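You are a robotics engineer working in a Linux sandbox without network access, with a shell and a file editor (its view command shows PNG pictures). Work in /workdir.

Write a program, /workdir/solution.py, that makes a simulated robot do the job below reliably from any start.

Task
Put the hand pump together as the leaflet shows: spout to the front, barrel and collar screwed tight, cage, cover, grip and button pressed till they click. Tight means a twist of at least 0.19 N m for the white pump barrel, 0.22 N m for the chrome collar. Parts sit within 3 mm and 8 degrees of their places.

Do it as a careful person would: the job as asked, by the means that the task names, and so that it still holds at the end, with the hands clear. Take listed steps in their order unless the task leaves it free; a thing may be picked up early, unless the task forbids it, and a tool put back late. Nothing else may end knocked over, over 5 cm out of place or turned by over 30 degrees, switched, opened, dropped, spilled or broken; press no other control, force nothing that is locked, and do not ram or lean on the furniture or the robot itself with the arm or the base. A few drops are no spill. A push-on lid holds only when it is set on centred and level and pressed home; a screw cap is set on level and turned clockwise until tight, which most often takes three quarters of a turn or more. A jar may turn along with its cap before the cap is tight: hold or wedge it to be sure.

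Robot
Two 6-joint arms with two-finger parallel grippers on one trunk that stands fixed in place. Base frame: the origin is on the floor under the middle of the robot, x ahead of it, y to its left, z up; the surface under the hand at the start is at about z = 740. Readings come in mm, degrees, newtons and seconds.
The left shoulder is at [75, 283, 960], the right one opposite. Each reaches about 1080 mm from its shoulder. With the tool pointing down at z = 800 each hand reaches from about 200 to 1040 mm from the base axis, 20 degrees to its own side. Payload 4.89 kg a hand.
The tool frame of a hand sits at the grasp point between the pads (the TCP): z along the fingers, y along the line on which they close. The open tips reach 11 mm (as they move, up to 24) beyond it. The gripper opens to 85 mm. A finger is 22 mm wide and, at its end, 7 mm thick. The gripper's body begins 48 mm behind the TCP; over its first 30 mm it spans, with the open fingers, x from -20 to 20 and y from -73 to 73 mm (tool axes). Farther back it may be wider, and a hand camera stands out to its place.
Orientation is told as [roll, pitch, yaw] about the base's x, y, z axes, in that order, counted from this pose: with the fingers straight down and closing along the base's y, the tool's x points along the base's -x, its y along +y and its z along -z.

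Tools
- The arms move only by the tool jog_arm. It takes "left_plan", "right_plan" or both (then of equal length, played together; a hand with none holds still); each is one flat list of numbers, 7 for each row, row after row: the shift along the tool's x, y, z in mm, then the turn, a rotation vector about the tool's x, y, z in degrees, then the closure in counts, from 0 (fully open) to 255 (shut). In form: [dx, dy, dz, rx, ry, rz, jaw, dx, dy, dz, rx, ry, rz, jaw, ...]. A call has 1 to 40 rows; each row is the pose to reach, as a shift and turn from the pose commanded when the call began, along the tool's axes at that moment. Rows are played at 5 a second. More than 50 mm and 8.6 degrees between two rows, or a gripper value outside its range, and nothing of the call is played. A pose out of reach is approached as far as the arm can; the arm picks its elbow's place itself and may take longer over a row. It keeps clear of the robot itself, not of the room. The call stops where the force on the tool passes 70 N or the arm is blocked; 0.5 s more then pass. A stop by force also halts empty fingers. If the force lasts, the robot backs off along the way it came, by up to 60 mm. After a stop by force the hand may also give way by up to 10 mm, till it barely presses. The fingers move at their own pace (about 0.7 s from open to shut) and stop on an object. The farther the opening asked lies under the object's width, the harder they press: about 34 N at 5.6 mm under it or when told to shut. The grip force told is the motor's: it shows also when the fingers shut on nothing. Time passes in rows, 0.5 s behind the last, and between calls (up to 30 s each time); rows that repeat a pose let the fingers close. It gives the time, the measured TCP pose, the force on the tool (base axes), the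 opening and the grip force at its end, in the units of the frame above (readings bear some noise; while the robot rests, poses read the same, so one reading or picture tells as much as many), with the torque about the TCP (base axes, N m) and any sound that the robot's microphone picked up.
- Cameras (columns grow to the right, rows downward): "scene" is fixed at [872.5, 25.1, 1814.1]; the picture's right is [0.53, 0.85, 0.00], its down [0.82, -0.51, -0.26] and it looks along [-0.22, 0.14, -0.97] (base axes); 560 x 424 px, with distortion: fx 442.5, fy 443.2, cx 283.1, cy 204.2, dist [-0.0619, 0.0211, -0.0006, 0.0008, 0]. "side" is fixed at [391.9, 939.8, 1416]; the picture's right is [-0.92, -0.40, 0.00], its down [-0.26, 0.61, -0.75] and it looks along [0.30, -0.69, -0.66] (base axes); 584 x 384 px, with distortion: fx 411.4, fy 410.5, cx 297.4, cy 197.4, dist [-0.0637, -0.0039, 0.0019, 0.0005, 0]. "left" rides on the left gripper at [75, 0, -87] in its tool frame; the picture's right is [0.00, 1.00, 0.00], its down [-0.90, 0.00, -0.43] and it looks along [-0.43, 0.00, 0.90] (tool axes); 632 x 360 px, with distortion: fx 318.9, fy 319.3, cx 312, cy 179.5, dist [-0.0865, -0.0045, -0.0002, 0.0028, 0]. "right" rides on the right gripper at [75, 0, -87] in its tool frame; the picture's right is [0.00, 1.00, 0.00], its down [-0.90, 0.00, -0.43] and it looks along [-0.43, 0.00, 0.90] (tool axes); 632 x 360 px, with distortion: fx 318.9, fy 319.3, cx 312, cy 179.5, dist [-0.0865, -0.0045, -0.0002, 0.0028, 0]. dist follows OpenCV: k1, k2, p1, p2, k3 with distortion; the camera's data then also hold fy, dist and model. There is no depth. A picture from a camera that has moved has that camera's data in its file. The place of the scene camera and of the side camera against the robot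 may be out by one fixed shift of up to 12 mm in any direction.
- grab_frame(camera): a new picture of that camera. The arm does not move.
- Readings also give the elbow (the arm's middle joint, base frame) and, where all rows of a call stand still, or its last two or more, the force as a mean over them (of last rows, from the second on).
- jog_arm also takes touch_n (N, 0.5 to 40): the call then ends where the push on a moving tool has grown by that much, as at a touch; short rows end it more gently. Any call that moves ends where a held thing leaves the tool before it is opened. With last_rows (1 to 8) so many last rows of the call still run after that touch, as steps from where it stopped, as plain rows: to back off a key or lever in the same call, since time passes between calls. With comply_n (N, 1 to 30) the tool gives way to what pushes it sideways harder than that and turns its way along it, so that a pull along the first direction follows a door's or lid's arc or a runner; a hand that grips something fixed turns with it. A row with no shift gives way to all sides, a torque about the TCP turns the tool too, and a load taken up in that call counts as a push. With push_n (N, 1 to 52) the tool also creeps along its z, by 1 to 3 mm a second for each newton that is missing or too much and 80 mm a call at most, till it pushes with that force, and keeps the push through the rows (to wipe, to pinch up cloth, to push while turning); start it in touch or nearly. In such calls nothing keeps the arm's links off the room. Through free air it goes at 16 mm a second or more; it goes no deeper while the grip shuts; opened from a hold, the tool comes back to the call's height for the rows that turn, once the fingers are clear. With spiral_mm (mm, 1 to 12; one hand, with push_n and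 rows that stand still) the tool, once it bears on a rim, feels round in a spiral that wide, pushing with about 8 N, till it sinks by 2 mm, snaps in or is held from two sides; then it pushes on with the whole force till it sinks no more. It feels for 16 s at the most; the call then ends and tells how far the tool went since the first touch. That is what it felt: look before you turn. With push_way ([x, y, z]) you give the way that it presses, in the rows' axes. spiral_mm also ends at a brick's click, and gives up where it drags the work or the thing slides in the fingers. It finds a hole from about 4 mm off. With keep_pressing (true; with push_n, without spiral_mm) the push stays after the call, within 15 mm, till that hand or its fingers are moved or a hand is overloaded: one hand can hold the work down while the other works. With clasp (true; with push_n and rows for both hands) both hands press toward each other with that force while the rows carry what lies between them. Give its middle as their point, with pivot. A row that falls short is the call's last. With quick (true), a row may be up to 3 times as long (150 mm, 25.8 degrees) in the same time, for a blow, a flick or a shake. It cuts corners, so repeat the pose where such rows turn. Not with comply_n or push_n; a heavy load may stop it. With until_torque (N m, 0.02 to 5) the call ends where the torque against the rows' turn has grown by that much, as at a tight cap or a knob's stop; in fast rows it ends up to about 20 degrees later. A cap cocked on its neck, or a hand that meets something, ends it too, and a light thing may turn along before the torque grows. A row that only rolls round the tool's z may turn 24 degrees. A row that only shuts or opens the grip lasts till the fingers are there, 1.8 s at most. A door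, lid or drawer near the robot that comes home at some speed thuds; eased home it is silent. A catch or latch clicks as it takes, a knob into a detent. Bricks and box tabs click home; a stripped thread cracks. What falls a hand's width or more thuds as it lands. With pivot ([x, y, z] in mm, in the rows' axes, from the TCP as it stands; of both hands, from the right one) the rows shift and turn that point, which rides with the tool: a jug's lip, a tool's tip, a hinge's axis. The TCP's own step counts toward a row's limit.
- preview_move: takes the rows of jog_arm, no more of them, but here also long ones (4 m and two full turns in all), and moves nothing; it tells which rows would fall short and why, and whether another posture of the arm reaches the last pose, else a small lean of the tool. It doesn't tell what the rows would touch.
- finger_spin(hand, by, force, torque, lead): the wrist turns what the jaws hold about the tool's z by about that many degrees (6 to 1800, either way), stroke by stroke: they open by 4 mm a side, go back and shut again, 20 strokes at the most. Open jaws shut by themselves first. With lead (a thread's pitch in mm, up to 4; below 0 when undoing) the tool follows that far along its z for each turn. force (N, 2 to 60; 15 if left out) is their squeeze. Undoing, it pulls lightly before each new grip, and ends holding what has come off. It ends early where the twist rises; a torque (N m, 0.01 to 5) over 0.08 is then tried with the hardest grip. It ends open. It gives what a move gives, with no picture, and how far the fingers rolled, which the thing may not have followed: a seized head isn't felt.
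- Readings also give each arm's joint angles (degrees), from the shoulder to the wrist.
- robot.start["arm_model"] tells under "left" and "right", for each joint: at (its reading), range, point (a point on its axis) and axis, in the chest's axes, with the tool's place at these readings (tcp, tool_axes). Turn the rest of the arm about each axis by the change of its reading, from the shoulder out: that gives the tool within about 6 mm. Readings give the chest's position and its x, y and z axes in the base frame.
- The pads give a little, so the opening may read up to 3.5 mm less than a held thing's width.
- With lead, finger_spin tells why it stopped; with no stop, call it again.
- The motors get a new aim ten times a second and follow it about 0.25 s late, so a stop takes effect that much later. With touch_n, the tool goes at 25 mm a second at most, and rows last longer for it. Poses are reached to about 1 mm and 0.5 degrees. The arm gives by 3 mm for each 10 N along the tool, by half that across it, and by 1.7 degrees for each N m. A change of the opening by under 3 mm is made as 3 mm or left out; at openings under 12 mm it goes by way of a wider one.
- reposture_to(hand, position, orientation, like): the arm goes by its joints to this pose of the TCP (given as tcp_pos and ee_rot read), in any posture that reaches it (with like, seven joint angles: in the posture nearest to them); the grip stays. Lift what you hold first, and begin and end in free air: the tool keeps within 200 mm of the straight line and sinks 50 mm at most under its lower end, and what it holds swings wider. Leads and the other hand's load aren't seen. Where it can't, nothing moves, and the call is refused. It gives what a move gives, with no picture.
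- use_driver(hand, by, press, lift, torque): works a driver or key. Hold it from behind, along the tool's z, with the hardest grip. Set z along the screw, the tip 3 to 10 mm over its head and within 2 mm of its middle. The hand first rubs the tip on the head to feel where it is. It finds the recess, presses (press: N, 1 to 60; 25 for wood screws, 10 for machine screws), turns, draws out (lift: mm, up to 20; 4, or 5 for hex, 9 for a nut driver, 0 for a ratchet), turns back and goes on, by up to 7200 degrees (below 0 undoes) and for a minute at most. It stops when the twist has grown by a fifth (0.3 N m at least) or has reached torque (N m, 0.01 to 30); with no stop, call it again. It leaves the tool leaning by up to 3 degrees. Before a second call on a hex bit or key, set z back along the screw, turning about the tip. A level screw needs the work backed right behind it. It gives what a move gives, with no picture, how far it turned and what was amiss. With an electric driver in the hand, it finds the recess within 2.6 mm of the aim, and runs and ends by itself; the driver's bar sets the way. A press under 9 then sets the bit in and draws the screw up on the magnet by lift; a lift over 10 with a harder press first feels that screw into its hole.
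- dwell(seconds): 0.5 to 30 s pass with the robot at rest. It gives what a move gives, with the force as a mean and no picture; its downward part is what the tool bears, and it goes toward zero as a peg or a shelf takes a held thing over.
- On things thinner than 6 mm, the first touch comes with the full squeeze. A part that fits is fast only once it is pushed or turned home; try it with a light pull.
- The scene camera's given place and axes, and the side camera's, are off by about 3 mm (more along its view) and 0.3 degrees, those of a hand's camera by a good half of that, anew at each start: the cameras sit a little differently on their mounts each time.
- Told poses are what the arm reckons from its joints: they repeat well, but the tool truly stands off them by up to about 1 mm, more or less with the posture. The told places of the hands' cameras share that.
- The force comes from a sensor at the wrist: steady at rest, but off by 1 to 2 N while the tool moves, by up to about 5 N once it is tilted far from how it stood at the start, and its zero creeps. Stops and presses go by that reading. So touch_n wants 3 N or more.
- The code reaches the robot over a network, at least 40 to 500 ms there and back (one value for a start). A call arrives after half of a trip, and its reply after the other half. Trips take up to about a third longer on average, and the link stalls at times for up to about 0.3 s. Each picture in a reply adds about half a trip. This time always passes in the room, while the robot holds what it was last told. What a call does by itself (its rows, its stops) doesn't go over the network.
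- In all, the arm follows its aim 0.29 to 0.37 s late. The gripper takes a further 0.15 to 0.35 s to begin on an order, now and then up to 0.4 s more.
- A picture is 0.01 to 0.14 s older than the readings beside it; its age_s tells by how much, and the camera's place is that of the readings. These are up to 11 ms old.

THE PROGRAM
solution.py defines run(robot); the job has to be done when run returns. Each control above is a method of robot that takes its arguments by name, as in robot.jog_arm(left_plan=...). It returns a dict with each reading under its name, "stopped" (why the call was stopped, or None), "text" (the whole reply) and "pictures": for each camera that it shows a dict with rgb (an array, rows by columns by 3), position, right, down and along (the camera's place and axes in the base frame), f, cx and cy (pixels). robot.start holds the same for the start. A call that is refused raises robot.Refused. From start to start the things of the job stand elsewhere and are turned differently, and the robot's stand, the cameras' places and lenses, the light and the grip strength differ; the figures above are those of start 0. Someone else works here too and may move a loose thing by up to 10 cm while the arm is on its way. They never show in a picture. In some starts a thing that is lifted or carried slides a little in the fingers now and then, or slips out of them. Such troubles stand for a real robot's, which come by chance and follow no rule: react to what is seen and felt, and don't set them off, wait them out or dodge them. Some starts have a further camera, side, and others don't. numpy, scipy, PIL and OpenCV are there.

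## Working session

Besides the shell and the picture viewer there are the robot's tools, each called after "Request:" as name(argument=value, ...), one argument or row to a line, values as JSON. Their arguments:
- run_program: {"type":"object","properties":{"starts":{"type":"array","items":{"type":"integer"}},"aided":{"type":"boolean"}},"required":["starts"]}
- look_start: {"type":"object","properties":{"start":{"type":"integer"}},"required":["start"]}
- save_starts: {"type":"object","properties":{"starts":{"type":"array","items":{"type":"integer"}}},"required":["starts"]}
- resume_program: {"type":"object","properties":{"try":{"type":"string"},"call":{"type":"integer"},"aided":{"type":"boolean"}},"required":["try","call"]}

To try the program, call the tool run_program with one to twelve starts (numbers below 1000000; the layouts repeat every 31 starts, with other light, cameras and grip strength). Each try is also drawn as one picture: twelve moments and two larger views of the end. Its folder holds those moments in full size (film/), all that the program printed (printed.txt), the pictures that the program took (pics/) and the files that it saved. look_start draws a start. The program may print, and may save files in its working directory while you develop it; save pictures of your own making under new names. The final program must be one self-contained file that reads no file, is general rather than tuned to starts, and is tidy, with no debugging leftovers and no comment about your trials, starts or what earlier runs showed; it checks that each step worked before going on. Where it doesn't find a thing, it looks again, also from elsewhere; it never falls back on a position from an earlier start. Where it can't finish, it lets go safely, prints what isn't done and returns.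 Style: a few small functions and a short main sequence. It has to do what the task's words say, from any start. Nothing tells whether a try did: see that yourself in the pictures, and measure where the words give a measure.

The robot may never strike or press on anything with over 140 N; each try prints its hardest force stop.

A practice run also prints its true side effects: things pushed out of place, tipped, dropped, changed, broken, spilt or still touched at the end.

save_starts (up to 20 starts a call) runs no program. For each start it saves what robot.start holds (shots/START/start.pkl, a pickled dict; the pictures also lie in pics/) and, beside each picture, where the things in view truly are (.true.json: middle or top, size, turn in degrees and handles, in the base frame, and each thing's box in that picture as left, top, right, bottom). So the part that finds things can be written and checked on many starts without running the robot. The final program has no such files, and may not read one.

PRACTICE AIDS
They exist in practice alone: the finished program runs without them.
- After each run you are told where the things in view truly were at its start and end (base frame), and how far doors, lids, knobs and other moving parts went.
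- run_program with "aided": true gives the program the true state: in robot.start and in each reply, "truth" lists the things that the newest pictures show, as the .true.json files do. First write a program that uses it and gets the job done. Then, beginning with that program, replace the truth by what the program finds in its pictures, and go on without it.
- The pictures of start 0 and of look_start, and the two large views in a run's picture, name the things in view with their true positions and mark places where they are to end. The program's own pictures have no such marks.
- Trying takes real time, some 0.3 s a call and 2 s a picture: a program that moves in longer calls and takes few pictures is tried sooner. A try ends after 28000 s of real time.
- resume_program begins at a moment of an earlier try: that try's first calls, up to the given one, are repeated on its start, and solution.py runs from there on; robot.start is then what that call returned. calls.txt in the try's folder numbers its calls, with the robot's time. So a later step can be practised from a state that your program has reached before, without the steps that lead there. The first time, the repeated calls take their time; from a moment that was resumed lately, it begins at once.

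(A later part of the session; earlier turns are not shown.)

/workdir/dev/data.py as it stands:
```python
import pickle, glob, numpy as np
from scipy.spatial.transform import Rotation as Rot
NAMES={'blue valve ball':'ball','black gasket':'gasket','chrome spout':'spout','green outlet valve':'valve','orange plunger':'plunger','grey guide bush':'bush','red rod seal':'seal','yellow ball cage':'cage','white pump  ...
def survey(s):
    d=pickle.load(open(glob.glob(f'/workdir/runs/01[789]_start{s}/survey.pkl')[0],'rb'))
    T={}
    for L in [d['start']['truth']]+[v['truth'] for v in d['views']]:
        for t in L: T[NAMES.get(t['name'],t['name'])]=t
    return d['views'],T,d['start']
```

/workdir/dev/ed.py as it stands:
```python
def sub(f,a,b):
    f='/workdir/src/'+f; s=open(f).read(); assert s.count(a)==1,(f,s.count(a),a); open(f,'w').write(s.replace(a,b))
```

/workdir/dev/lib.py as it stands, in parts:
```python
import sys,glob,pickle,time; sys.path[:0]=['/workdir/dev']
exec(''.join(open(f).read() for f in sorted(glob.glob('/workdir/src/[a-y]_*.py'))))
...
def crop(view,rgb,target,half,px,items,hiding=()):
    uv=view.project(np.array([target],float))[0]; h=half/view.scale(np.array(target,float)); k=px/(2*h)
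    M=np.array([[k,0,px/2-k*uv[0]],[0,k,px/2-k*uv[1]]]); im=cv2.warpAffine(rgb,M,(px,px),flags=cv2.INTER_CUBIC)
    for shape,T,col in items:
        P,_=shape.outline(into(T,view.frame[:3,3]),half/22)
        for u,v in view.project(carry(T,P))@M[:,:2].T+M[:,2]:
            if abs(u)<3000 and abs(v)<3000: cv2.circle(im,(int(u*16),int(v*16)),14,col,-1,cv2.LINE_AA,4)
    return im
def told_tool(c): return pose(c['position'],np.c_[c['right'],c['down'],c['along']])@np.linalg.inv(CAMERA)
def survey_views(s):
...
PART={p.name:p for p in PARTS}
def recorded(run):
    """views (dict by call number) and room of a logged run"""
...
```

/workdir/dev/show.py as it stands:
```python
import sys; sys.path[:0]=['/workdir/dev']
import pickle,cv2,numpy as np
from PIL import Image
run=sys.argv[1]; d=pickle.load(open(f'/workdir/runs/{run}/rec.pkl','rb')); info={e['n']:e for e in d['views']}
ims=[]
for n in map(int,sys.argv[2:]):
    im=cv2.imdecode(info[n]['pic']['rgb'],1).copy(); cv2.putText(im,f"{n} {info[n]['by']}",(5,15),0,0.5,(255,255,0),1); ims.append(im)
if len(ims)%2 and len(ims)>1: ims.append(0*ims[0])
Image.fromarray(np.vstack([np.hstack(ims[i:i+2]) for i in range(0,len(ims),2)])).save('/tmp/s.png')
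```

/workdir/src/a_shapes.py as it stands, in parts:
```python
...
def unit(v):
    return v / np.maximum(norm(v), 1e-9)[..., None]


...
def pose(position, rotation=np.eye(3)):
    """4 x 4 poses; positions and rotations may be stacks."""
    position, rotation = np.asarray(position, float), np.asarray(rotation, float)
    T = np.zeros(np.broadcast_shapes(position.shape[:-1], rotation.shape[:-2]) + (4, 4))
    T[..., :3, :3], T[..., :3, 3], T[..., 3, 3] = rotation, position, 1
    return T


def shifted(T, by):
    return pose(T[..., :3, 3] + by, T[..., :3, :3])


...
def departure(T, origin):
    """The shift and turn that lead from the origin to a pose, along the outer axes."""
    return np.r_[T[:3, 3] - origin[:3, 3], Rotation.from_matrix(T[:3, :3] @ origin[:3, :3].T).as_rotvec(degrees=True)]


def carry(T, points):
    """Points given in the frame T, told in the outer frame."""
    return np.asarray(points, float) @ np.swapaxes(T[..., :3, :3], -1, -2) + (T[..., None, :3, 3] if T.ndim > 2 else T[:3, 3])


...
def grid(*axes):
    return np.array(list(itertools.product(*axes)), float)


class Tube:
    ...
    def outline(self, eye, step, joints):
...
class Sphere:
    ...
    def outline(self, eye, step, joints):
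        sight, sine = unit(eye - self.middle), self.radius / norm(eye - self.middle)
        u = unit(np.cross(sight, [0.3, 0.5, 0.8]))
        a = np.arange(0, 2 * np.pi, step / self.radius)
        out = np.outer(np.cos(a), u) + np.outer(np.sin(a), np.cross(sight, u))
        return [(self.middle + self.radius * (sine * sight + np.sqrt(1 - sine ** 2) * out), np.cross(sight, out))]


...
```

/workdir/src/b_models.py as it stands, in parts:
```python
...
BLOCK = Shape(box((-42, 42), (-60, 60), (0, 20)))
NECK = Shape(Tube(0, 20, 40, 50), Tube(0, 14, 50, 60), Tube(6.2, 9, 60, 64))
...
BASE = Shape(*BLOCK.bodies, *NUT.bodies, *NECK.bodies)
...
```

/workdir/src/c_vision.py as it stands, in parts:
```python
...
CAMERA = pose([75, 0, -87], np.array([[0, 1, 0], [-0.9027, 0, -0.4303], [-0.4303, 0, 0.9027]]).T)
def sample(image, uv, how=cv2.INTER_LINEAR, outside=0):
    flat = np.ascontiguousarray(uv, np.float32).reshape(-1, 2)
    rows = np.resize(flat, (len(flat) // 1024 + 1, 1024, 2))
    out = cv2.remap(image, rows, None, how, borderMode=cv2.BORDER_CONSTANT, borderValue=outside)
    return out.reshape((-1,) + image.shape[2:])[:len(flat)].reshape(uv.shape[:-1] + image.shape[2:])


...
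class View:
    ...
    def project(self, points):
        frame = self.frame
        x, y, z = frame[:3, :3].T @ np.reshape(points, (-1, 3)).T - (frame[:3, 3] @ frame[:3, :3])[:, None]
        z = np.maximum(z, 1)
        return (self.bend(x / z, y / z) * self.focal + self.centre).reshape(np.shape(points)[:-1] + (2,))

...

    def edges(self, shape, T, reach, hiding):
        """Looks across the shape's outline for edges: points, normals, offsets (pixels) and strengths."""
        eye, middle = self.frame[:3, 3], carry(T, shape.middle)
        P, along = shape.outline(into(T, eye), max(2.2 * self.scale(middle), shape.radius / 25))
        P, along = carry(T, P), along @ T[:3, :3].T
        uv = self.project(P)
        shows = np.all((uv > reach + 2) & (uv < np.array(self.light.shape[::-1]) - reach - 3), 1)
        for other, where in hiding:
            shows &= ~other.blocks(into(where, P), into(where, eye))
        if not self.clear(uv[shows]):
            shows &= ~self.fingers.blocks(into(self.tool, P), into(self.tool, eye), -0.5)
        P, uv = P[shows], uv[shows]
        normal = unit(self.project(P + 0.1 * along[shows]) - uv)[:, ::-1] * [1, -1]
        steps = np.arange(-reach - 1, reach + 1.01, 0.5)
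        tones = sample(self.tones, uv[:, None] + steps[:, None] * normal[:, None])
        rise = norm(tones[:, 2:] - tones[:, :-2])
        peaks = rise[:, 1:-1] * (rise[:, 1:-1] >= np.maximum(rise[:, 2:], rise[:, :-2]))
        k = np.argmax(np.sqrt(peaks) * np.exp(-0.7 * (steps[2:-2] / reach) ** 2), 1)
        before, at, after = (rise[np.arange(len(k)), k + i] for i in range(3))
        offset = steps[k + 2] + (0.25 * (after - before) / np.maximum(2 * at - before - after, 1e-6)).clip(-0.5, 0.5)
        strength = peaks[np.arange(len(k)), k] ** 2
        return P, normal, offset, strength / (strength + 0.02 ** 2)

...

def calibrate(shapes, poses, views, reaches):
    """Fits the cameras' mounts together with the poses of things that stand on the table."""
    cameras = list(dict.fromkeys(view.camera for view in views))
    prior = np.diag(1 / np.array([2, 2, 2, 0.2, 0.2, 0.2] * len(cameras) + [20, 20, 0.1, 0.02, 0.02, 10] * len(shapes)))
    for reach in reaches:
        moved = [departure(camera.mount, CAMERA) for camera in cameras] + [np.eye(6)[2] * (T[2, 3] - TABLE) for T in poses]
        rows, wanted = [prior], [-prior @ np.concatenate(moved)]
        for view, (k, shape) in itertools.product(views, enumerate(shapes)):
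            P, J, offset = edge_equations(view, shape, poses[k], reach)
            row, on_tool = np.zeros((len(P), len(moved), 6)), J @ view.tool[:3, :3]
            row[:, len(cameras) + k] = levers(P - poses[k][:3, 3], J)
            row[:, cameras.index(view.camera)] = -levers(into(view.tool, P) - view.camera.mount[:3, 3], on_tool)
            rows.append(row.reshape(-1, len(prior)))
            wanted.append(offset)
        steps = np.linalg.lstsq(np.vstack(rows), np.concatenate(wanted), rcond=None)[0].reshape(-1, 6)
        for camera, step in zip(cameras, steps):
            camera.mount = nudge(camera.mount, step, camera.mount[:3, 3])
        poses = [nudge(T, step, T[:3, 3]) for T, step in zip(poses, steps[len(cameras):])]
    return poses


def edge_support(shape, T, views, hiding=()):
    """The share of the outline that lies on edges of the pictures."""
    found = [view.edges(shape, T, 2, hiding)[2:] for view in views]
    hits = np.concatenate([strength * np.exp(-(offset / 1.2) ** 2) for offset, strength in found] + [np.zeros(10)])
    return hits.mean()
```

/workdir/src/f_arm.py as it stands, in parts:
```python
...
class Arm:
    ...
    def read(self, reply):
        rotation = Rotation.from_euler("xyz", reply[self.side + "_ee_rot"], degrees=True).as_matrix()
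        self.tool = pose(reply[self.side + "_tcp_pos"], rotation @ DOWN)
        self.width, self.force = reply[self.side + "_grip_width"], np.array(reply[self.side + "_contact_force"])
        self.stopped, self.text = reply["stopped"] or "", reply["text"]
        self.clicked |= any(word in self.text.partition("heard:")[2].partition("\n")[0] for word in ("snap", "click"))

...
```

```bash
cd /workdir && cat > dev/crops.py <<'EOF'
import sys; sys.path[:0]=['/workdir/dev']
from lib import *
# crops.py part half run:n,n,n run:n...   (part centre from truth if there, else from belief)
part,half=PART[sys.argv[1]],float(sys.argv[2]); ims=[]
for arg in sys.argv[3:]:
    run,ns=arg.split(':'); V,info,room,at=recorded(run)
    for n in map(int,ns.split(',')):
        v=V[n]; e=info[n]; T=e['tool']@e['load'][1] if e['load'] else e['parts'].get(part.name)
        c=np.array(e['truth'][part.name]['centre'])-[0,.8,0] if part.name in e['truth'] else carry(T,part.shape.middle)
        im=crop(v,v.rgb,c,half,250,[(part.shape,T,(255,0,255))]*(T is not None and bool(int(__import__('os').environ.get('O',0)))))
        cv2.putText(im,f"{run[:3]}.{run[9:]} {n}",(3,12),0,0.45,(255,255,0),1); ims.append(im)
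k=min(5,len(ims)); ims+=[0*ims[0]]*(-len(ims)%k)
Image.fromarray(np.vstack([np.hstack(ims[i:i+k]) for i in range(0,len(ims),k)])).save('/tmp/s.png')
EOF
python3 dev/crops.py cover 24 023_start0:274,276,279,285,292,294,296,302,308,310; for s in 1 2 3; do echo; echo "--- $s"; sed -n '/axis/,$p' runs/023_start$s/log.txt | grep -v '   \. ' | grep -v '^      ' | grep -v settle | cut -c1-150 | head -42; done
```

```text
--- 1
[34 63s] axis [795.78, 181.16, 740.0] yaw 0.10 mount [-3.57, 0.97, 1.01, 0.17, 0.1, -0.01]
[34 63s] ==== INSTALL ball last grab_frame
[38 70s] located ball at [1015.4  -51.1  748. ] tilt 0.0 err [-2.6 -0.1  0. ] true tilt 0
[38 70s] pick right ball lean 45 tool tilt 45 [-9.   0.  28.3]
[46 94s] set_down right [642.   0. 740.] tilt 0
[48 99s]   hold ball at [642.2  -0.8 779.7] tilt 0.2 err [ 0.2  1.2 -5.3] true tilt 0 changed [-1.8  0.2  2.8 -0.  -0.  -0. ]
[57 118s] located ball at [642.2   1.3 748. ] tilt 0.0 err [0.2 1.3 0. ] true tilt 8
[57 118s] pick left ball lean 0 tool tilt 0 [ 0.   0.  28.5]
[63 128s] seat ball
[65 132s]   hold ball at [796.  180.8 838.7] tilt 0.2 err [-1.  -0.2 -0.3] true tilt 19 changed [0. 0. 0. 0. 0. 0.]
[67 135s] seated ball [ 0.1 -0.5  1.9]
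[73 143s] PUSHED ball -0.7390260546054606 clicked False
[73 143s] ==== INSTALL cage last jog_arm
[77 151s] located cage at [755.2 -62.4 759. ] tilt 0.0 err [ 1.2  0.6 -0. ] true tilt 0
[77 151s] pick left cage lean 0 tool tilt 0 [ 0.   0.  29.8]
[83 161s] seat cage
[85 164s]   hold cage at [796.3 181.1 850.1] tilt 0.3 err [1.3 0.1 0.1] true tilt 0 changed [0. 0. 0. 0. 0. 0.]
[89 179s] seated cage [-0.1 -1.1  1.4]
[101 198s] PUSHED cage -0.9390260546053923 clicked True
[101 198s] ==== INSTALL barrel last jog_arm
[105 204s] located barrel at [687.5 201.6 788.1] tilt 0.0 err [1.5 1.6 3.1] true tilt 0
[105 204s] pick left barrel lean 0 tool tilt 0 [ 0.   0.  84.5]
[111 216s] seat barrel
[113 219s]   hold barrel at [795.9 181.1 889. ] tilt 0.1 err [0.9 0.1 3. ] true tilt 1 changed [0. 0. 0. 0. 0. 0.]
[120 265s] !! TROUBLE the barrel does not go on ['seat']
[120 265s] recover left
[121 266s] set_down left [768. 406. 740.] tilt 0
[122 269s] !! TROUBLE the barrel slipped out of the fingers ['set_down', 'travel', 'play']
[124 273s] END cpu 25

--- 2
[34 66s] axis [794.17, 80.13, 740.01] yaw 0.04 mount [-3.08, 0.17, 3.67, -0.11, 0.21, 0.0]
[38 77s] located bush at [866.9  73.4 748. ] tilt 0.0 err [ 0.9  0.4 -0. ] true tilt 0
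[38 77s] pick left bush lean 0 tool tilt 0 [ 0.   0.  26.1]
[42 87s] !! TROUBLE the fingers met something on their way to the bush ['pick']
[42 87s] recover left
[44 90s] recover right
[48 99s] located bush at [866.8  73.5 748. ] tilt 0.0 err [ 0.8  0.5 -0. ] true tilt 0
[48 99s] pick left bush lean 0 tool tilt 0 [ 0.   0.  26.1]
[54 113s] set_down left [702. 300. 740.] tilt 0
[56 116s]   hold bush at [703.5 299.7 780.1] tilt 1.8 err [ 1.5 -0.3 -2.9] true tilt 0 changed [-2.1 -0.1  2.8 -0.  -1.7 -0. ]
[60 123s] ==== INSTALL ball last jog_arm
[64 130s] located ball at [618.1  74.1 748. ] tilt 0.0 err [0.1 0.1 0. ] true tilt 0
[64 130s] pick left ball lean 0 tool tilt 0 [ 0.   0.  28.5]
[70 141s] seat ball
[72 144s]   hold ball at [793.7  80.8 838.6] tilt 0.4 err [-0.3 -0.2 -0.4] true tilt 1 changed [0. 0. 0. 0. 0. 0.]
[74 147s] seated ball [ 0.1  0.1 -0.4]
[80 156s] PUSHED ball -1.0454609365433498 clicked False
[80 156s] ==== INSTALL cage last jog_arm
[84 164s] located cage at [ 670.8 -167.4  759. ] tilt 0.0 err [-0.2  0.6 -0. ] true tilt 0
[84 164s] pick left cage lean 0 tool tilt 0 [ 0.   0.  29.8]
[90 175s] seat cage
[92 178s]   hold cage at [794.2  80.6 848.9] tilt 2.9 err [ 1.2 -0.4 -1.1] true tilt 0 changed [-0.5 -0.1  1.5  0.1  2.8 -0. ]
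[94 183s] seated cage [0.6 0.2 0.3]
[106 201s] PUSHED cage -1.0454609365433498 clicked True
[106 201s] ==== INSTALL barrel last jog_arm
[110 208s] located barrel at [656.4 183.3 785. ] tilt 0.0 err [0.4 0.3 0. ] true tilt 0
[110 208s] pick left barrel lean 0 tool tilt 0 [ 0.   0.  84.5]
[116 221s] seat barrel
[117 223s] !! TROUBLE the barrel slipped out of the fingers ['seat', 'travel', 'play']
[117 223s] recover left
[117 223s] recover right
[117 223s] ==== INSTALL barrel last jog_arm
[147 271s] survey 
[169 318s] survey 
[169 318s] !! TROUBLE the barrel is nowhere to be seen ['locate']
[169 318s] recover left
[169 318s] recover right
[169 318s] ==== INSTALL barrel last grab_frame
[191 364s] survey 
[213 410s] survey 
[235 455s] survey 
[235 455s] !! TROUBLE the barrel is nowhere to be seen ['locate']

--- 3
[34 64s] axis [846.67, 178.99, 740.0] yaw 0.04 mount [-2.78, -0.27, -0.72, 0.05, -0.22, 0.0]
[34 64s] ==== INSTALL ball last grab_frame
[38 71s] located ball at [688.4 325.3 753.5] tilt 0.0 err [0.4 0.3 5.5] true tilt 0
[38 71s] pick left ball lean 0 tool tilt 0 [ 0.   0.  28.5]
[43 80s] !! TROUBLE the fingers did not get the ball ['pick']
[43 80s] recover left
[45 83s] recover right
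[45 83s] ==== INSTALL ball last jog_arm
[49 89s] located ball at [689.3 324.4 753.9] tilt 0.0 err [ 0.3 -0.6  5.9] true tilt 6
[49 89s] pick left ball lean 0 tool tilt 0 [ 0.   0.  28.5]
[54 98s] !! TROUBLE the fingers did not get the ball ['pick']
[54 98s] recover left
[56 102s] recover right
[56 102s] ==== INSTALL ball last jog_arm
[60 108s] located ball at [690.3 324.4 753.9] tilt 0.0 err [ 0.3 -0.6  5.9] true tilt 13
[60 108s] pick left ball lean 0 tool tilt 0 [ 0.   0.  28.5]
[65 117s] !! TROUBLE the fingers did not get the ball ['pick']
[65 117s] recover left
[67 121s] recover right
[67 121s] ==== INSTALL ball last jog_arm
[71 127s] located ball at [691.5 325.3 751.3] tilt 0.0 err [ 1.5 -1.7  3.3] true tilt 24
[71 127s] pick left ball lean 0 tool tilt 0 [ 0.   0.  28.5]
[77 137s] seat ball
[79 140s]   hold ball at [846.4 178.4 838.8] tilt 0.2 err [ 1.4 -0.6 -0.2] true tilt 20 changed [0. 0. 0. 0. 0. 0.]
[81 144s] seated ball [-0.1 -0.1  1.1]
[87 153s] PUSHED ball -1.4346936879644545 clicked False
[87 153s] ==== INSTALL cage last jog_arm
[91 160s] located cage at [767.4 -15.5 763.7] tilt 0.0 err [-1.6 -0.5  4.7] true tilt 0
[91 160s] pick left cage lean 0 tool tilt 0 [ 0.   0.  29.8]
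[97 171s] seat cage
[99 175s]   hold cage at [849.  178.2 846.8] tilt 1.5 err [ 2.  -0.8  1.8] true tilt 0 changed [-2.6 -0.7  3.3 -0.1 -1.4 -0. ]
[105 196s] seated cage [-1.   0.9  2.4]
[114 210s] PUSHED cage -1.1346936879645 clicked True
[114 210s] ==== INSTALL barrel last jog_arm
[118 216s] located barrel at [822.9 367.5 785.7] tilt 179.3 err [-1.1 -2.5  0.7] true tilt 0
[118 216s] pick left barrel lean 128 tool tilt 53 [  3.9 -14.6  61.2]
[120 229s] !! TROUBLE the barrel is no longer where it was ['pick']
[120 229s] recover left
[122 232s] recover right
[122 232s] ==== INSTALL barrel last jog_arm
[126 240s] located barrel at [824.4 367.6 785. ] tilt 0.0 err [ 0.4 -2.4 -0. ] true tilt 0
[126 240s] pick left barrel lean 0 tool tilt 0 [ 0.   0.  84.5]
```

View /tmp/s.png

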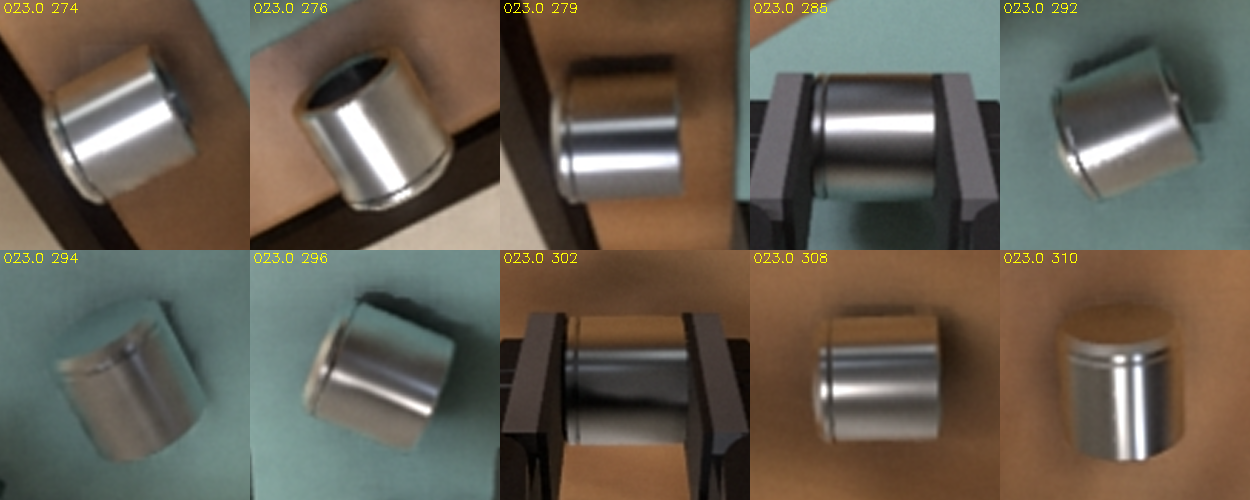

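```bash
cd /workdir && for s in 1 3; do sed -n '/survey/,/axis/p' runs/023_start$s/log.txt | cut -c1-120 | tail -22; done; cat > /tmp/c.py <<'EOF'
import sys; sys.path[:0]=['/workdir/dev']
from lib import *
ims=[]
for run in ('023_start1','023_start3'):
    V,info,room,at=recorded(run)
    ns=[n for n in info if info[n]['by']=='find_axis']
    for n in ns:
        v=V[n]; ims.append(crop(v,v.rgb,room.base[:3,3]+[0,0,45],45,320,[(BASE,room.base,(255,0,255))]))
k=6; ims+=[0*ims[0]]*(-len(ims)%k)
Image.fromarray(np.vstack([np.hstack(ims[i:i+k]) for i in range(0,len(ims),k)])).save('/tmp/s.png')
EOF
python3 /tmp/c.py
```

```text
[22 28s] survey 
      barrel at [688.6 201.3 783.6] tilt 0.2 err [ 2.6  1.3 -1.4] true tilt 0 
      grip at [707.2 325.9 749.2] tilt 1.2 err [ 2.2  0.9 -0.8] true tilt 0 
      spout at [751.2 524.6 756.1] tilt 0.8 err [ 3.2  1.6 -1.9] true tilt 0 
      collar at [886.9  19.5 764.3] tilt 0.2 err [ 2.9  0.5 -0.7] true tilt 0 
      bush at [708.   40.8 753.7] tilt 2.3 err [ 2.   0.8 -2.3] true tilt 0 
      cage at [755.7 -62.8 757.9] tilt 3.1 err [ 1.7  0.2 -1.1] true tilt 0 
      seal at [ 835.5 -194.3  744.7] tilt 12.6 err [ 2.5  0.7 -2.3] true tilt 21 
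      plunger at [ 975.2 -161.1  797.5] tilt 1.0 err [ 2.2 -0.1  0.5] true tilt 0 
      button at [896.2 -59.9 762.1] tilt 2.3 err [ 2.2  1.1 -0.9] true tilt 0 
      cover at [ 810.9 -113.3  757.6] tilt 4.6 err [ 2.9 -0.3 -1.4] true tilt 0 
      valve at [629.3 122.8 747.1] tilt 2.8 err [ 2.3  0.8 -1.9] true tilt 0 
      gasket at [943.7 131.9 740.7] tilt 0.7 err [ 2.7  0.9 -1.3] true tilt 0 
      ball at [1019.9  -50.7  747.9] tilt 0.0 err [ 1.9  0.3 -0.1] true tilt 0
[23 45s]      . jog l 8  [796.4 181.4 859.8] [ 0.  -0.1 -0.1] F [ 0.3 -0.6  0.4] w 85.3 0.1 
[25 48s]      . jog l 11  [796.6 181.4 840.3] [  0.   -0.1 -69.7] F [-0.3 -0.3  0.5] w 85.3 0.1 
[27 51s]      . jog l 12  [796.6 181.5 869.7] [   0.    -0.1 -145. ] F [ 0.3 -0.1  0.1] w 85.3 0.1 
[29 56s]      . jog l 21  [796.6 181.2 910. ] [ 0.1  0.  -0.1] F [-0.1 -0.1 -0.4] w 85.3 0.0 
[31 59s]      . jog l 11  [796.6 181.2 869.8] [ 0.  -0.2 70. ] F [-0.1  0.2  0.3] w 85.3 0.1 
[33 63s]      . jog l 12  [796.4 181.7 839.9] [ -0.1  -0.1 145. ] F [-0.2  0.1  0.4] w 85.3 0.0 
[34 63s] axis [795.78, 181.16, 740.0] yaw 0.10 mount [-3.57, 0.97, 1.01, 0.17, 0.1, -0.01]
[22 29s] survey 
      barrel at [826.6 368.4 784.8] tilt 0.2 err [ 2.6 -1.6 -0.2] true tilt 0 
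      grip at [735.8 384.3 749.4] tilt 2.0 err [ 2.8 -2.7 -0.6] true tilt 0 
      gasket at [743.  247.5 740.5] tilt 0.4 err [ 3.  -1.5 -1.5] true tilt 0 
      bush at [679.9  24.  746.6] tilt 0.4 err [ 2.9 -2.  -1.4] true tilt 0 
      plunger at [ 918.2 -120.7  797.4] tilt 0.6 err [ 3.2 -2.7  0.4] true tilt 0 
      cage at [771.3 -17.1 758.7] tilt 1.7 err [ 2.3 -2.1 -0.3] true tilt 0 
      spout at [734.9 479.7 756.9] tilt 0.4 err [ 2.9 -2.3 -1.1] true tilt 0 
      collar at [898.3  41.6 764.9] tilt 0.5 err [ 3.3 -2.4 -0.1] true tilt 0 
      valve at [938.6 -29.8 755.9] tilt 5.1 err [ 3.6 -2.8 -1.1] true tilt 0 
      seal at [ 719.8 -106.8  749.4] tilt 0.5 err [ 2.8 -2.8 -0.6] true tilt 0 
      cover at [ 828.8 -205.7  751.2] tilt 3.3 err [ 2.8 -3.7  0.2] true tilt 0 
      button at [897.2 -38.8 761.9] tilt 2.4 err [ 3.2 -2.8 -1.1] true tilt 0 
      ball at [691.1 323.  747.4] tilt 0.0 err [ 3.1 -2.  -0.6] true tilt 0
[23 45s]      . jog l 8  [847.1 178.6 860.3] [ 0.  -0.1 -0.3] F [-0.4  0.1  0.1] w 85.1 0.0 
[25 48s]      . jog l 11  [847.  178.4 839.8] [ -0.1  -0.1 -70. ] F [0.  0.1 0.1] w 85.1 0.0 
[27 52s]      . jog l 12  [847.1 178.6 869.9] [  -0.1   -0.2 -144.9] F [-0.1 -0.2 -0.6] w 85.1 0.1 
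[29 57s]      . jog l 21  [847.  178.6 909.8] [ 0.2 -0.2 -0.1] F [ 0.2  0.4 -0.2] w 85.1 0.1 
[31 60s]      . jog l 11  [846.8 178.3 870. ] [ 0.1  0.  70.1] F [-0.1  0.1  0.1] w 85.1 0.1 
[33 64s]      . jog l 12  [846.7 178.1 840.1] [  0.2  -0.1 144.9] F [-0.3  0.1  0.2] w 85.1 0.0 
[34 64s] axis [846.67, 178.99, 740.0] yaw 0.04 mount [-2.78, -0.27, -0.72, 0.05, -0.22, 0.0]
```

View /tmp/s.png

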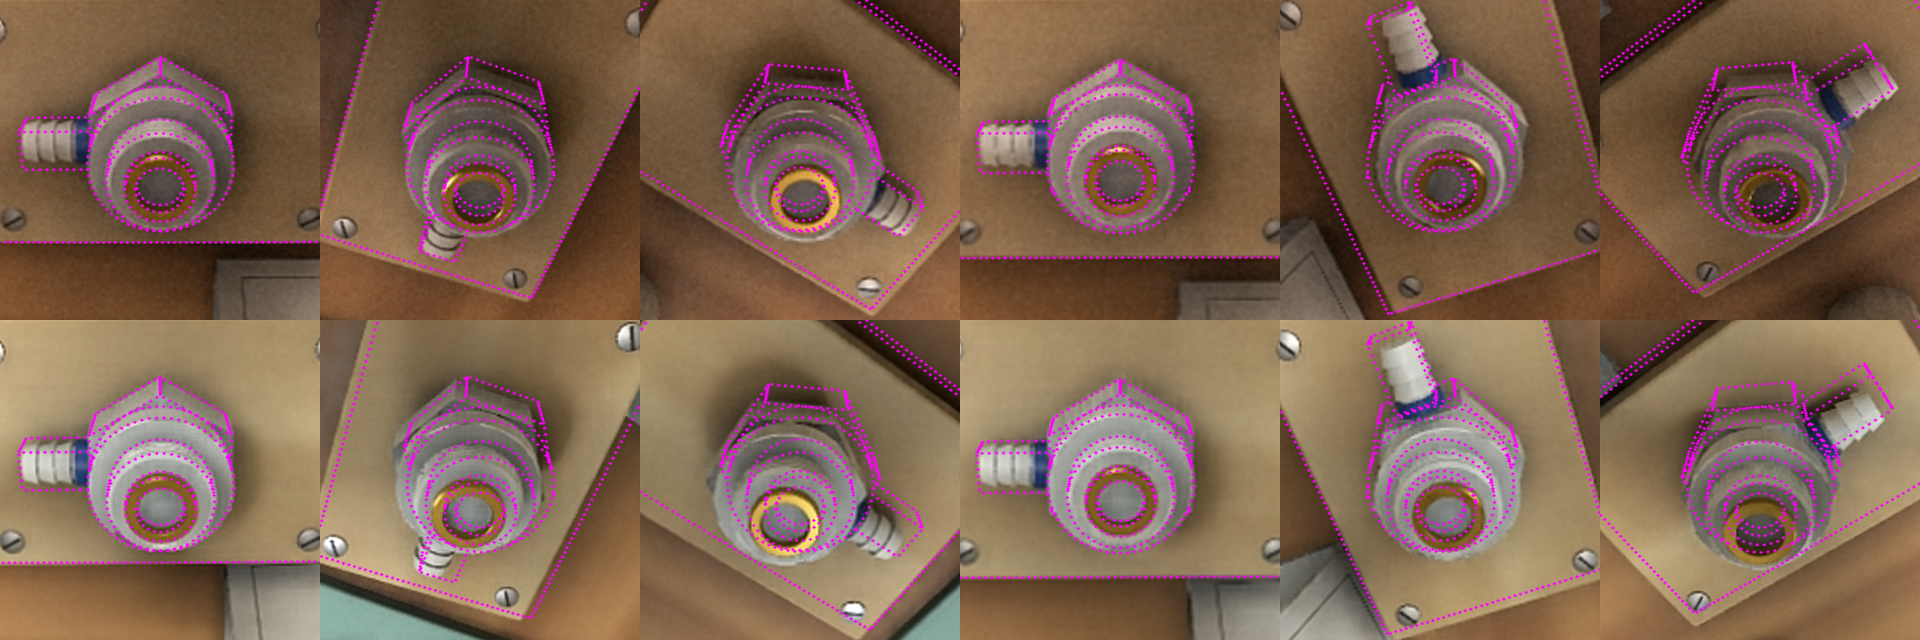

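```bash
cd /workdir && grep -E '^\[(8[5-9]|9[0-9]|11[0-9]|12[0-4]) ' runs/023_start1/log.txt | cut -c1-330; echo; grep -E '^\[(4[0-3]|11[2-9]) ' runs/023_start2/log.txt | cut -c1-300
```

```text
[85 164s]   hold cage at [796.3 181.1 850.1] tilt 0.3 err [1.3 0.1 0.1] true tilt 0 changed [0. 0. 0. 0. 0. 0.]
[86 165s]      . jog l 2  [796.6 181.1 851.4] [0.  0.1 0. ] F [ 0.3 -0.7  0. ] w 26.4 39.6 
[87 168s]      . jog l 9 {'touch_n': 5} [796.7 181.2 833.6] [0.  0.1 0. ] F [-0.2 -0.1  1. ] w 26.4 39.3 stopped in row 9 (left hand): the force on the tool changed by as much as was asked; the commanded pose now li
[88 178s]      . jog l 2 {'push_n': 10, 'spiral_mm': 3} [795.8 180.3 831. ] [-0.2  0.3 -0.1] F [-1.6 -0.7  0.6] w 26.4 39.5 stopped in row 2 (left hand): it sank and bears again, or is held from two sides; the commanded pose is now th stopped in row 2 (left hand): it sank and bears again, or is held from two sides; the commanded
[89 179s]      . jog l 3 {'touch_n': 5} [795.8 180.2 831. ] [-0.2  0.3 -0.1] F [-1.3 -0.5  1.2] w 26.4 39.8 stopped in row 3 (left hand): the force on the tool changed by as much as was asked; the commanded pose now li
[89 179s] seated cage [-0.1 -1.1  1.4]
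[90 181s]      . jog l 1  [796.9 180.4 831. ] [-0.2  0.3 -0.1] F [ 0.  -0.3 -0.2] w 33.9 0.1 
[91 182s]      . jog l 3  [796.6 180.3 870.7] [-0.2  0.3 -0.1] F [ 0.3 -0.5 -1. ] w 33.9 0.1 
[92 183s]      . jog l 3  [796.1 181.4 867.9] [-0.1 -0.2 -0.1] F [ 0.  -0.8 -0.8] w 0.0 37.7 
[93 185s]      . jog l 2  [795.9 181.1 856. ] [-0.1 -0.2 -0.1] F [-0.2 -0.6 -0.2] w 0.0 37.4 
[94 187s]      . jog l 6 {'touch_n': 7} [796.  181.2 847. ] [-0.1 -0.2 -0.1] F [ 0.  -0.4  1.1] w 0.0 39.8 stopped in row 6 (left hand): the force on the tool changed by as much as was asked; the commanded pose now li
[95 189s]      . jog l 8 {'push_n': 22} [796.3 181.1 846.5] [ 0.  -0.3 -0.2] F [-5.   0.9 21.3] w 0.0 39.9 
[96 190s]      . jog l 2  [796.2 181.1 846.6] [-0.1 -0.1  0.3] F [-3.   0.7 13.9] w 0.0 40.2 
[97 192s]      . jog l 2 {'touch_n': 7} [795.9 181.1 846.9] [-0.1 -0.3  0.2] F [-0.6 -0.2  3.3] w 0.0 40.6 stopped in row 2 (left hand): the force on the tool changed by as much as was asked; the commanded pose now li
[98 194s]      . jog l 8 {'push_n': 36} [795.9 181.4 845.1] [-0.2  0.   0.2] F [-8.5  2.4 35.2] w 0.0 39.7  heard: snap
[99 195s]      . jog l 2  [795.9 181.4 845.2] [-0.2  0.1  0.2] F [-6.1  1.8 25.8] w 0.0 39.6 
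[110 215s]      . jog l 1  [687.4 201.6 827.3] [ 0.1  0.1 -0.4] F [-0.2 -0.8  0. ] w 40.0 38.3 
[111 216s]      . jog l 3  [687.5 201.7 862.6] [ 0.1  0.1 -0.4] F [ 0.3 -0.4 -1.5] w 40.0 37.7 
[111 216s] seat barrel
[112 219s]      . jog l 10  [795.8 181.1 928.5] [ 0.   0.  -0.1] F [-0.8 -0.4  0. ] w 40.0 38.3 
[113 219s]   hold barrel at [795.9 181.1 889. ] tilt 0.1 err [0.9 0.1 3. ] true tilt 1 changed [0. 0. 0. 0. 0. 0.]
[114 220s]      . jog l 2  [795.7 181.1 911.1] [ 0.   0.  -0.1] F [-0.2 -0.5 -0.6] w 40.0 38.4 
[115 223s]      . jog l 13 {'touch_n': 5} [795.3 179.9 883.2] [ 0.   0.  -0.1] F [-3.5 -3.1  0.1] w 40.0 37.7 stopped in row 11 (left hand): the force on the tool changed by as much as was asked; the commanded pose now l
[116 240s]      . jog l 2 {'push_n': 10, 'spiral_mm': 3} [795.3 179.8 883. ] [ 0.   0.1 -0.8] F [-2.1  0.2  5.3] w 40.0 37.9 
[117 242s]      . jog l 5 {'touch_n': 5} [795.4 179.8 883. ] [ 0.   0.3 -0.8] F [-1.3  0.1  0.7] w 40.0 38.3 stopped in row 3 (left hand): the force on the tool changed by as much as was asked; the commanded pose now li
[118 259s]      . jog l 2 {'push_n': 10, 'spiral_mm': 4} [796.1 179.8 882.7] [-0.1  2.4 -2.2] F [ 2.6 -2.2  0.2] w 40.0 37.9 
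[119 260s]      . jog l 5 {'touch_n': 5} [796.1 179.8 882.7] [-0.1  2.2 -2.2] F [-0.6 -0.8  0.3] w 40.0 37.8 stopped in row 3 (left hand): the force on the tool changed by as much as was asked; the commanded pose now li
[120 265s]      . jog l 2 {'push_n': 10, 'spiral_mm': 5} [796.2 179.8 882.7] [-0.1  2.5 -2. ] F [-1.4 -0.3  0.7] w 40.0 38.0 stopped in row 2 (left hand): it sank and bears again, or is held from two sides; the commanded pose is now th stopped in row 2 (left hand): it sank and bears again, or is held from two sides; the commande
[120 265s] !! TROUBLE the barrel does not go on ['seat']
[120 265s] recover left
[121 266s]      . jog l 3  [794.5 179.8 902.4] [ 0.1  3.1 -2.1] F [-0.9  1.  -5.5] w 40.0 47.6 stopped in row 3 (left hand): the force on the tool passed its limit at 70 N (the readings are from after the 
[121 266s] set_down left [768. 406. 740.] tilt 0
[122 269s]      . jog l 12  [787.2 236.2 938.1] [ 0.2  2.7 -2.1] F [-0.3 -0.7  0.2] w 31.6 0.0 stopped in row 4 (left hand): the held thing left the tool; the commanded pose is now the measured one
[122 269s] !! TROUBLE the barrel slipped out of the fingers ['set_down', 'travel', 'play']
[123 272s]      . jog l 12  [ 519.2  539.9 1059.8] [-0.1  0.  -0.1] F [ 0.3 -0.6  0.1] w 31.6 0.0 
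[124 273s]      . jog r 3  [ 519.7 -539.3 1060.1] [-0.1 -0.1  0. ] F [ 0.2  0.  -0.9] w 24.4 0.0 
[124 273s] END cpu 25

[40 84s]   settle bush at [866.9  73.4 748. ] tilt 0.0 err [ 0.9  0.4 -0. ] true tilt 0 like 0.67
[41 85s]      . jog l 2  [866.5  73.2 791. ] [  0.1   0.  -15. ] F [ 0.1 -0.9  0.4] w 47.2 0.0 
[42 87s]      . jog l 6 {'touch_n': 4} [866.3  73.7 775.6] [  0.    0.  -14.9] F [ 0.3  0.3 -0.4] w 47.2 0.1 stopped in row 4 (left hand): the force on the tool changed by as much as was asked; the commanded pose now li
[42 87s] !! TROUBLE the fingers met something on their way to the bush ['pick']
[42 87s] recover left
[43 88s]      . jog l 1  [867.3  73.7 775.3] [  0.   0. -15.] F [ 0.3  0.1 -0.3] w 55.3 0.2 
[112 214s]   settle barrel at [656.4 183.3 785. ] tilt 0.0 err [0.4 0.3 0. ] true tilt 0 like 0.77
[113 215s]      . jog l 2  [656.6 183.5 849.9] [  0.1   0.  -15. ] F [0.2 0.4 0.2] w 50.8 0.1 
[114 218s]      . jog l 6 {'touch_n': 4} [656.8 183.6 824. ] [  0.1   0.1 -15. ] F [0.4 0.5 0.6] w 50.8 0.1 
[115 220s]      . jog l 1  [656.9 183.6 824.2] [  0.2   0.  -15. ] F [0.4 0.1 0.4] w 38.5 54.5 
[116 221s]      . jog l 3  [657.  183.4 859.6] [  0.1   0.  -15. ] F [ 0.1  0.3 -0.5] w 38.5 54.4 
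[116 221s] seat barrel
[117 223s]      . jog l 11  [744.4 118.7 939.3] [ 0.   0.1 -5.6] F [-0.1  0.2 -0.4] w 31.5 0.0 stopped in row 6 (left hand): the held thing left the tool; the commanded pose is now the measured one heard: thud
[117 223s] !! TROUBLE the barrel slipped out of the fingers ['seat', 'travel', 'play']
[117 223s] recover left
[117 223s] recover right
[117 223s] ==== INSTALL barrel last jog_arm
[118 225s]      . jog l 4  [743.8 118.6 854.7] [  0.1  -0.1 -14.9] F [ 0.4 -0.2  0. ] w 85.0 0.0  heard: thud
```

View /workdir/runs/023_start2/film.png

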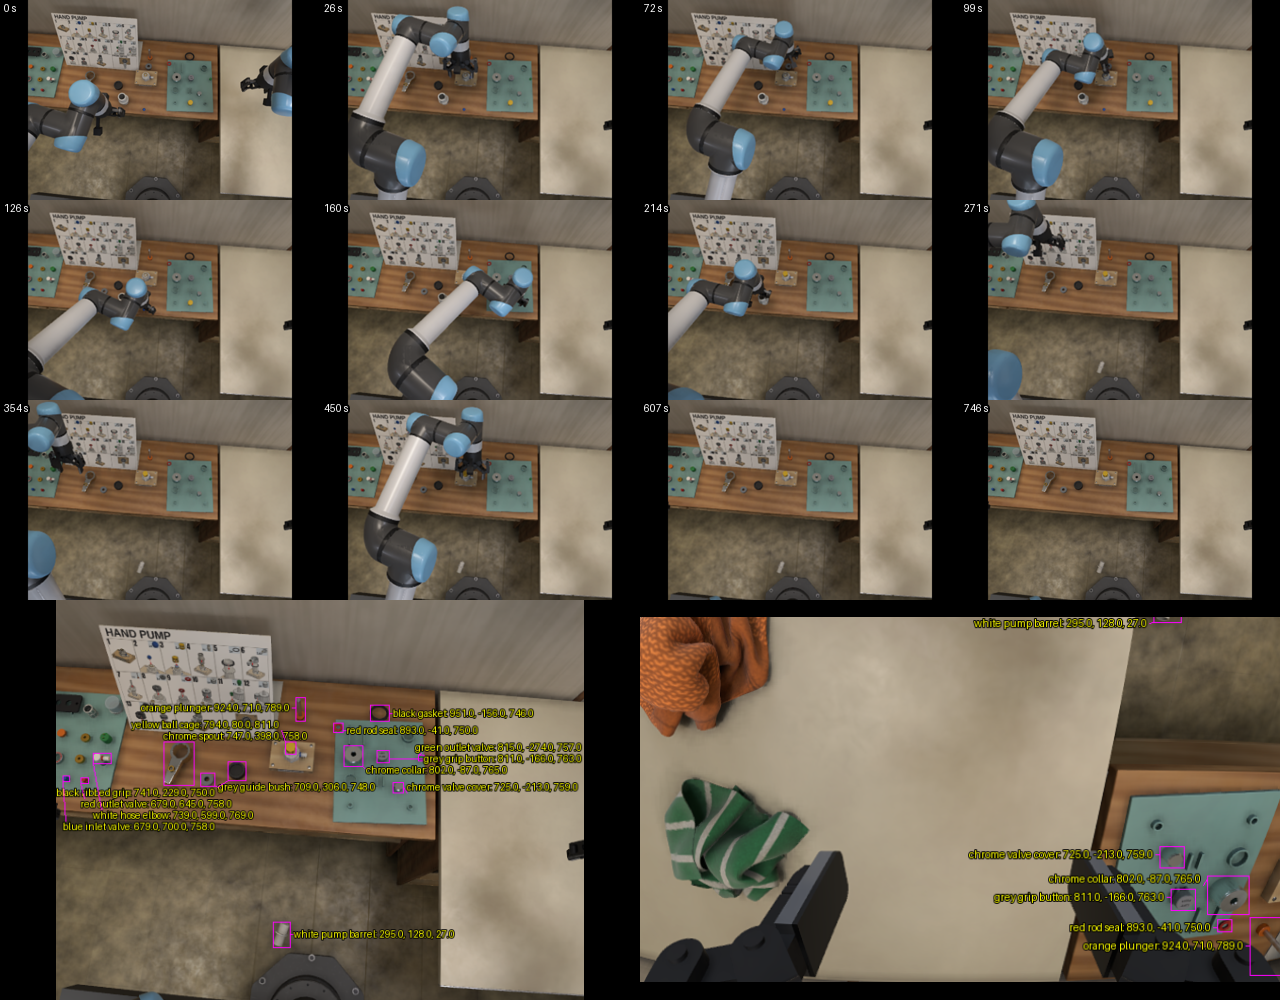

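```bash
cd /workdir
python3 - <<'EOF'
exec(open('/workdir/dev/ed.py').read())
sub('c_vision.py','''    def edges(self, shape, T, reach, hiding):
        """Looks across the shape's outline for edges: points, normals, offsets (pixels) and strengths."""
''','''    def outline(self, shape, T, border, hiding=()):
        """The points of a shape's outline that show, with their pixels and the normals in the picture."""
''')
sub('c_vision.py','''np.all((uv > reach + 2) & (uv < np.array(self.light.shape[::-1]) - reach - 3), 1)''','''np.all((uv > border) & (uv < np.array(self.light.shape[::-1]) - border - 1), 1)''')
sub('c_vision.py','''        normal = unit(self.project(P + 0.1 * along[shows]) - uv)[:, ::-1] * [1, -1]
        steps =''','''        return P, uv, unit(self.project(P + 0.1 * along[shows]) - uv)[:, ::-1] * [1, -1]

    def overlay(self, shape, T, shifts):
        """How well the outline lies on edges after each of some shifts of the shape."""
        P, _, normal = self.outline(shape, T, 2)
        uv = self.project(P + shifts[:, None])
        rise = np.sum((sample(self.tones, uv + 0.6 * normal) - sample(self.tones, uv - 0.6 * normal)) ** 2, -1)
        return np.sum(rise / (rise + 0.03 ** 2), 1) / (len(P) + 1)

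    def edges(self, shape, T, reach, hiding):
        """Looks across the shape's outline for edges: points, normals, offsets (pixels) and strengths."""
        P, uv, normal = self.outline(shape, T, reach + 2, hiding)
        steps =''')
sub('c_vision.py','''def calibrate(''','''def centre_camera(shape, T, views):
    """Searches the sideways shifts of a thing and of the camera on its hand that suit views from all round."""
    span, options = np.arange(-14, 14.1, 0.7), grid(*[np.arange(-7, 7.1, 1)] * 4)
    score = 0
    for view in views:
        scores = view.overlay(shape, T, grid(span, span, [0])).reshape(len(span), -1).astype(np.float32)
        shifts = options[:, :2] - options[:, 2:] @ view.tool[:2, :2].T
        score = score + sample(cv2.GaussianBlur(scores, (0, 0), 0.7), (shifts[:, ::-1] - span[0]) / 0.7)
    thing, camera = np.c_[options[score.argmax()].reshape(2, 2), np.zeros(2)]
    views[0].camera.mount = shifted(views[0].camera.mount, camera)
    return shifted(T, thing)


def calibrate(''')
EOF
cat > /tmp/c.py <<'EOF'
import sys; sys.path[:0]=['/workdir/dev']
from lib import *
for run in ('021_start0','023_start0','023_start1','023_start2','023_start3'):
    V,info,room,at=recorded(run)
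    ns=[n for n in info if info[n]['by']=='find_axis']; views=[V[n] for n in ns]
    views[0].camera.mount=info[ns[0]]['mount']; T=pose([*views[0].tool[:2,3],740],room.base[:3,:3]); t0=time.time()
    print(run,T[:3,3],departure(views[0].camera.mount,CAMERA))
    T=centre_camera(BASE,T,views); print('   ',T[:3,3],departure(views[0].camera.mount,CAMERA),time.time()-t0)
    for k in range(2):
        T,=calibrate([BASE],[T],views,(4,3,2,2)); print('   ',T[:3,3],departure(views[0].camera.mount,CAMERA),edge_support(NECK,T,views),edge_support(BLOCK,T,views))
    v=views[0]; pic=info[ns[0]]['pic']; told=np.linalg.inv(v.tool)@pose(pic['position'],np.c_[pic['right'],pic['down'],pic['along']]); print('    told',departure(told,CAMERA))
EOF
python3 /tmp/c.py
```

```text
021_start0 [746.2 229.6 740. ] [-1.92  0.53 -1.68  0.25  0.22  0.11]
    [744.2 229.6 740. ] [ 0.08  0.53 -1.68  0.25  0.22  0.11] 0.48737263679504395
    [744.18 229.28 740.  ] [-0.01 -0.46 -1.35  0.04  0.21  0.  ] 0.6176137818893953 0.778340456032473
    [744.18 229.26 740.  ] [-0.04 -0.54 -1.36  0.01  0.22  0.  ] 0.6211427349038503 0.7757252810685984
    told [-0.55  0.73 -0.47 -0.07  0.05  0.1 ]
023_start0 [746.4 228.8 740. ] [-0.98  0.66 -1.19  0.29 -0.03  0.11]
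    [744.4 229.8 740. ] [ 1.02  0.66 -1.19  0.29 -0.03  0.11] 0.4315369129180908
    [744.19 229.38 740.  ] [ 0.04 -0.45 -1.34  0.03  0.18  0.01] 0.6131553055574173 0.7870848877822232
    [744.18 229.33 740.  ] [-0.11 -0.54 -1.36  0.01  0.22  0.01] 0.6217193219794428 0.78211600821758
    told [-0.65  0.85 -0.27 -0.05 -0.    0.04]
023_start1 [796.4 181.4 740. ] [-3.4   1.27  1.09  0.03 -0.15  0.15]
    [794.4 179.4 740. ] [-1.4  -0.73  1.09  0.03 -0.15  0.15] 0.4631776809692383
    [794.04 179.92 740.  ] [-2.02 -1.13  1.37 -0.08  0.11  0.01] 0.6691862872137869 0.8218882404149389
    [794.02 179.94 740.  ] [-1.92 -1.1   1.39 -0.08  0.09  0.01] 0.667776188813329 0.8268548633057826
    told [ 0.15 -0.93 -0.23 -0.02 -0.1  -0.1 ]
023_start2 [794.6  78.9 740. ] [-2.99  0.35  3.86  0.01 -0.08  0.08]
    [793.6  79.9 740. ] [-1.99  0.35  3.86  0.01 -0.08  0.08] 0.4611175060272217
    [794.14  80.14 740.01] [-2.9   0.15  3.73 -0.12  0.16  0.  ] 0.6530550964609679 0.8057536568633088
    [794.15  80.15 740.01] [-2.99  0.18  3.68 -0.11  0.19  0.  ] 0.6596615019563877 0.8041954874078897
    told [-0.2  -1.05 -0.5   0.01 -0.04 -0.08]
023_start3 [847.1 178.6 740. ] [-2.89  0.05 -0.68  0.01 -0.32  0.15]
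    [843.1 180.6 740. ] [ 1.11  1.05 -0.68  0.01 -0.32  0.15] 0.37615466117858887
    [843.67 180.25 740.  ] [-0.09  0.18 -0.35 -0.16 -0.12 -0.01] 0.6351302347965022 0.7966579801169266
    [843.69 180.21 740.  ] [-0.32  0.1  -0.39 -0.18 -0.06 -0.01] 0.6457663279741404 0.7907603831803159
    told [ 0.45  0.8  -0.13  0.06  0.    0.09]
```

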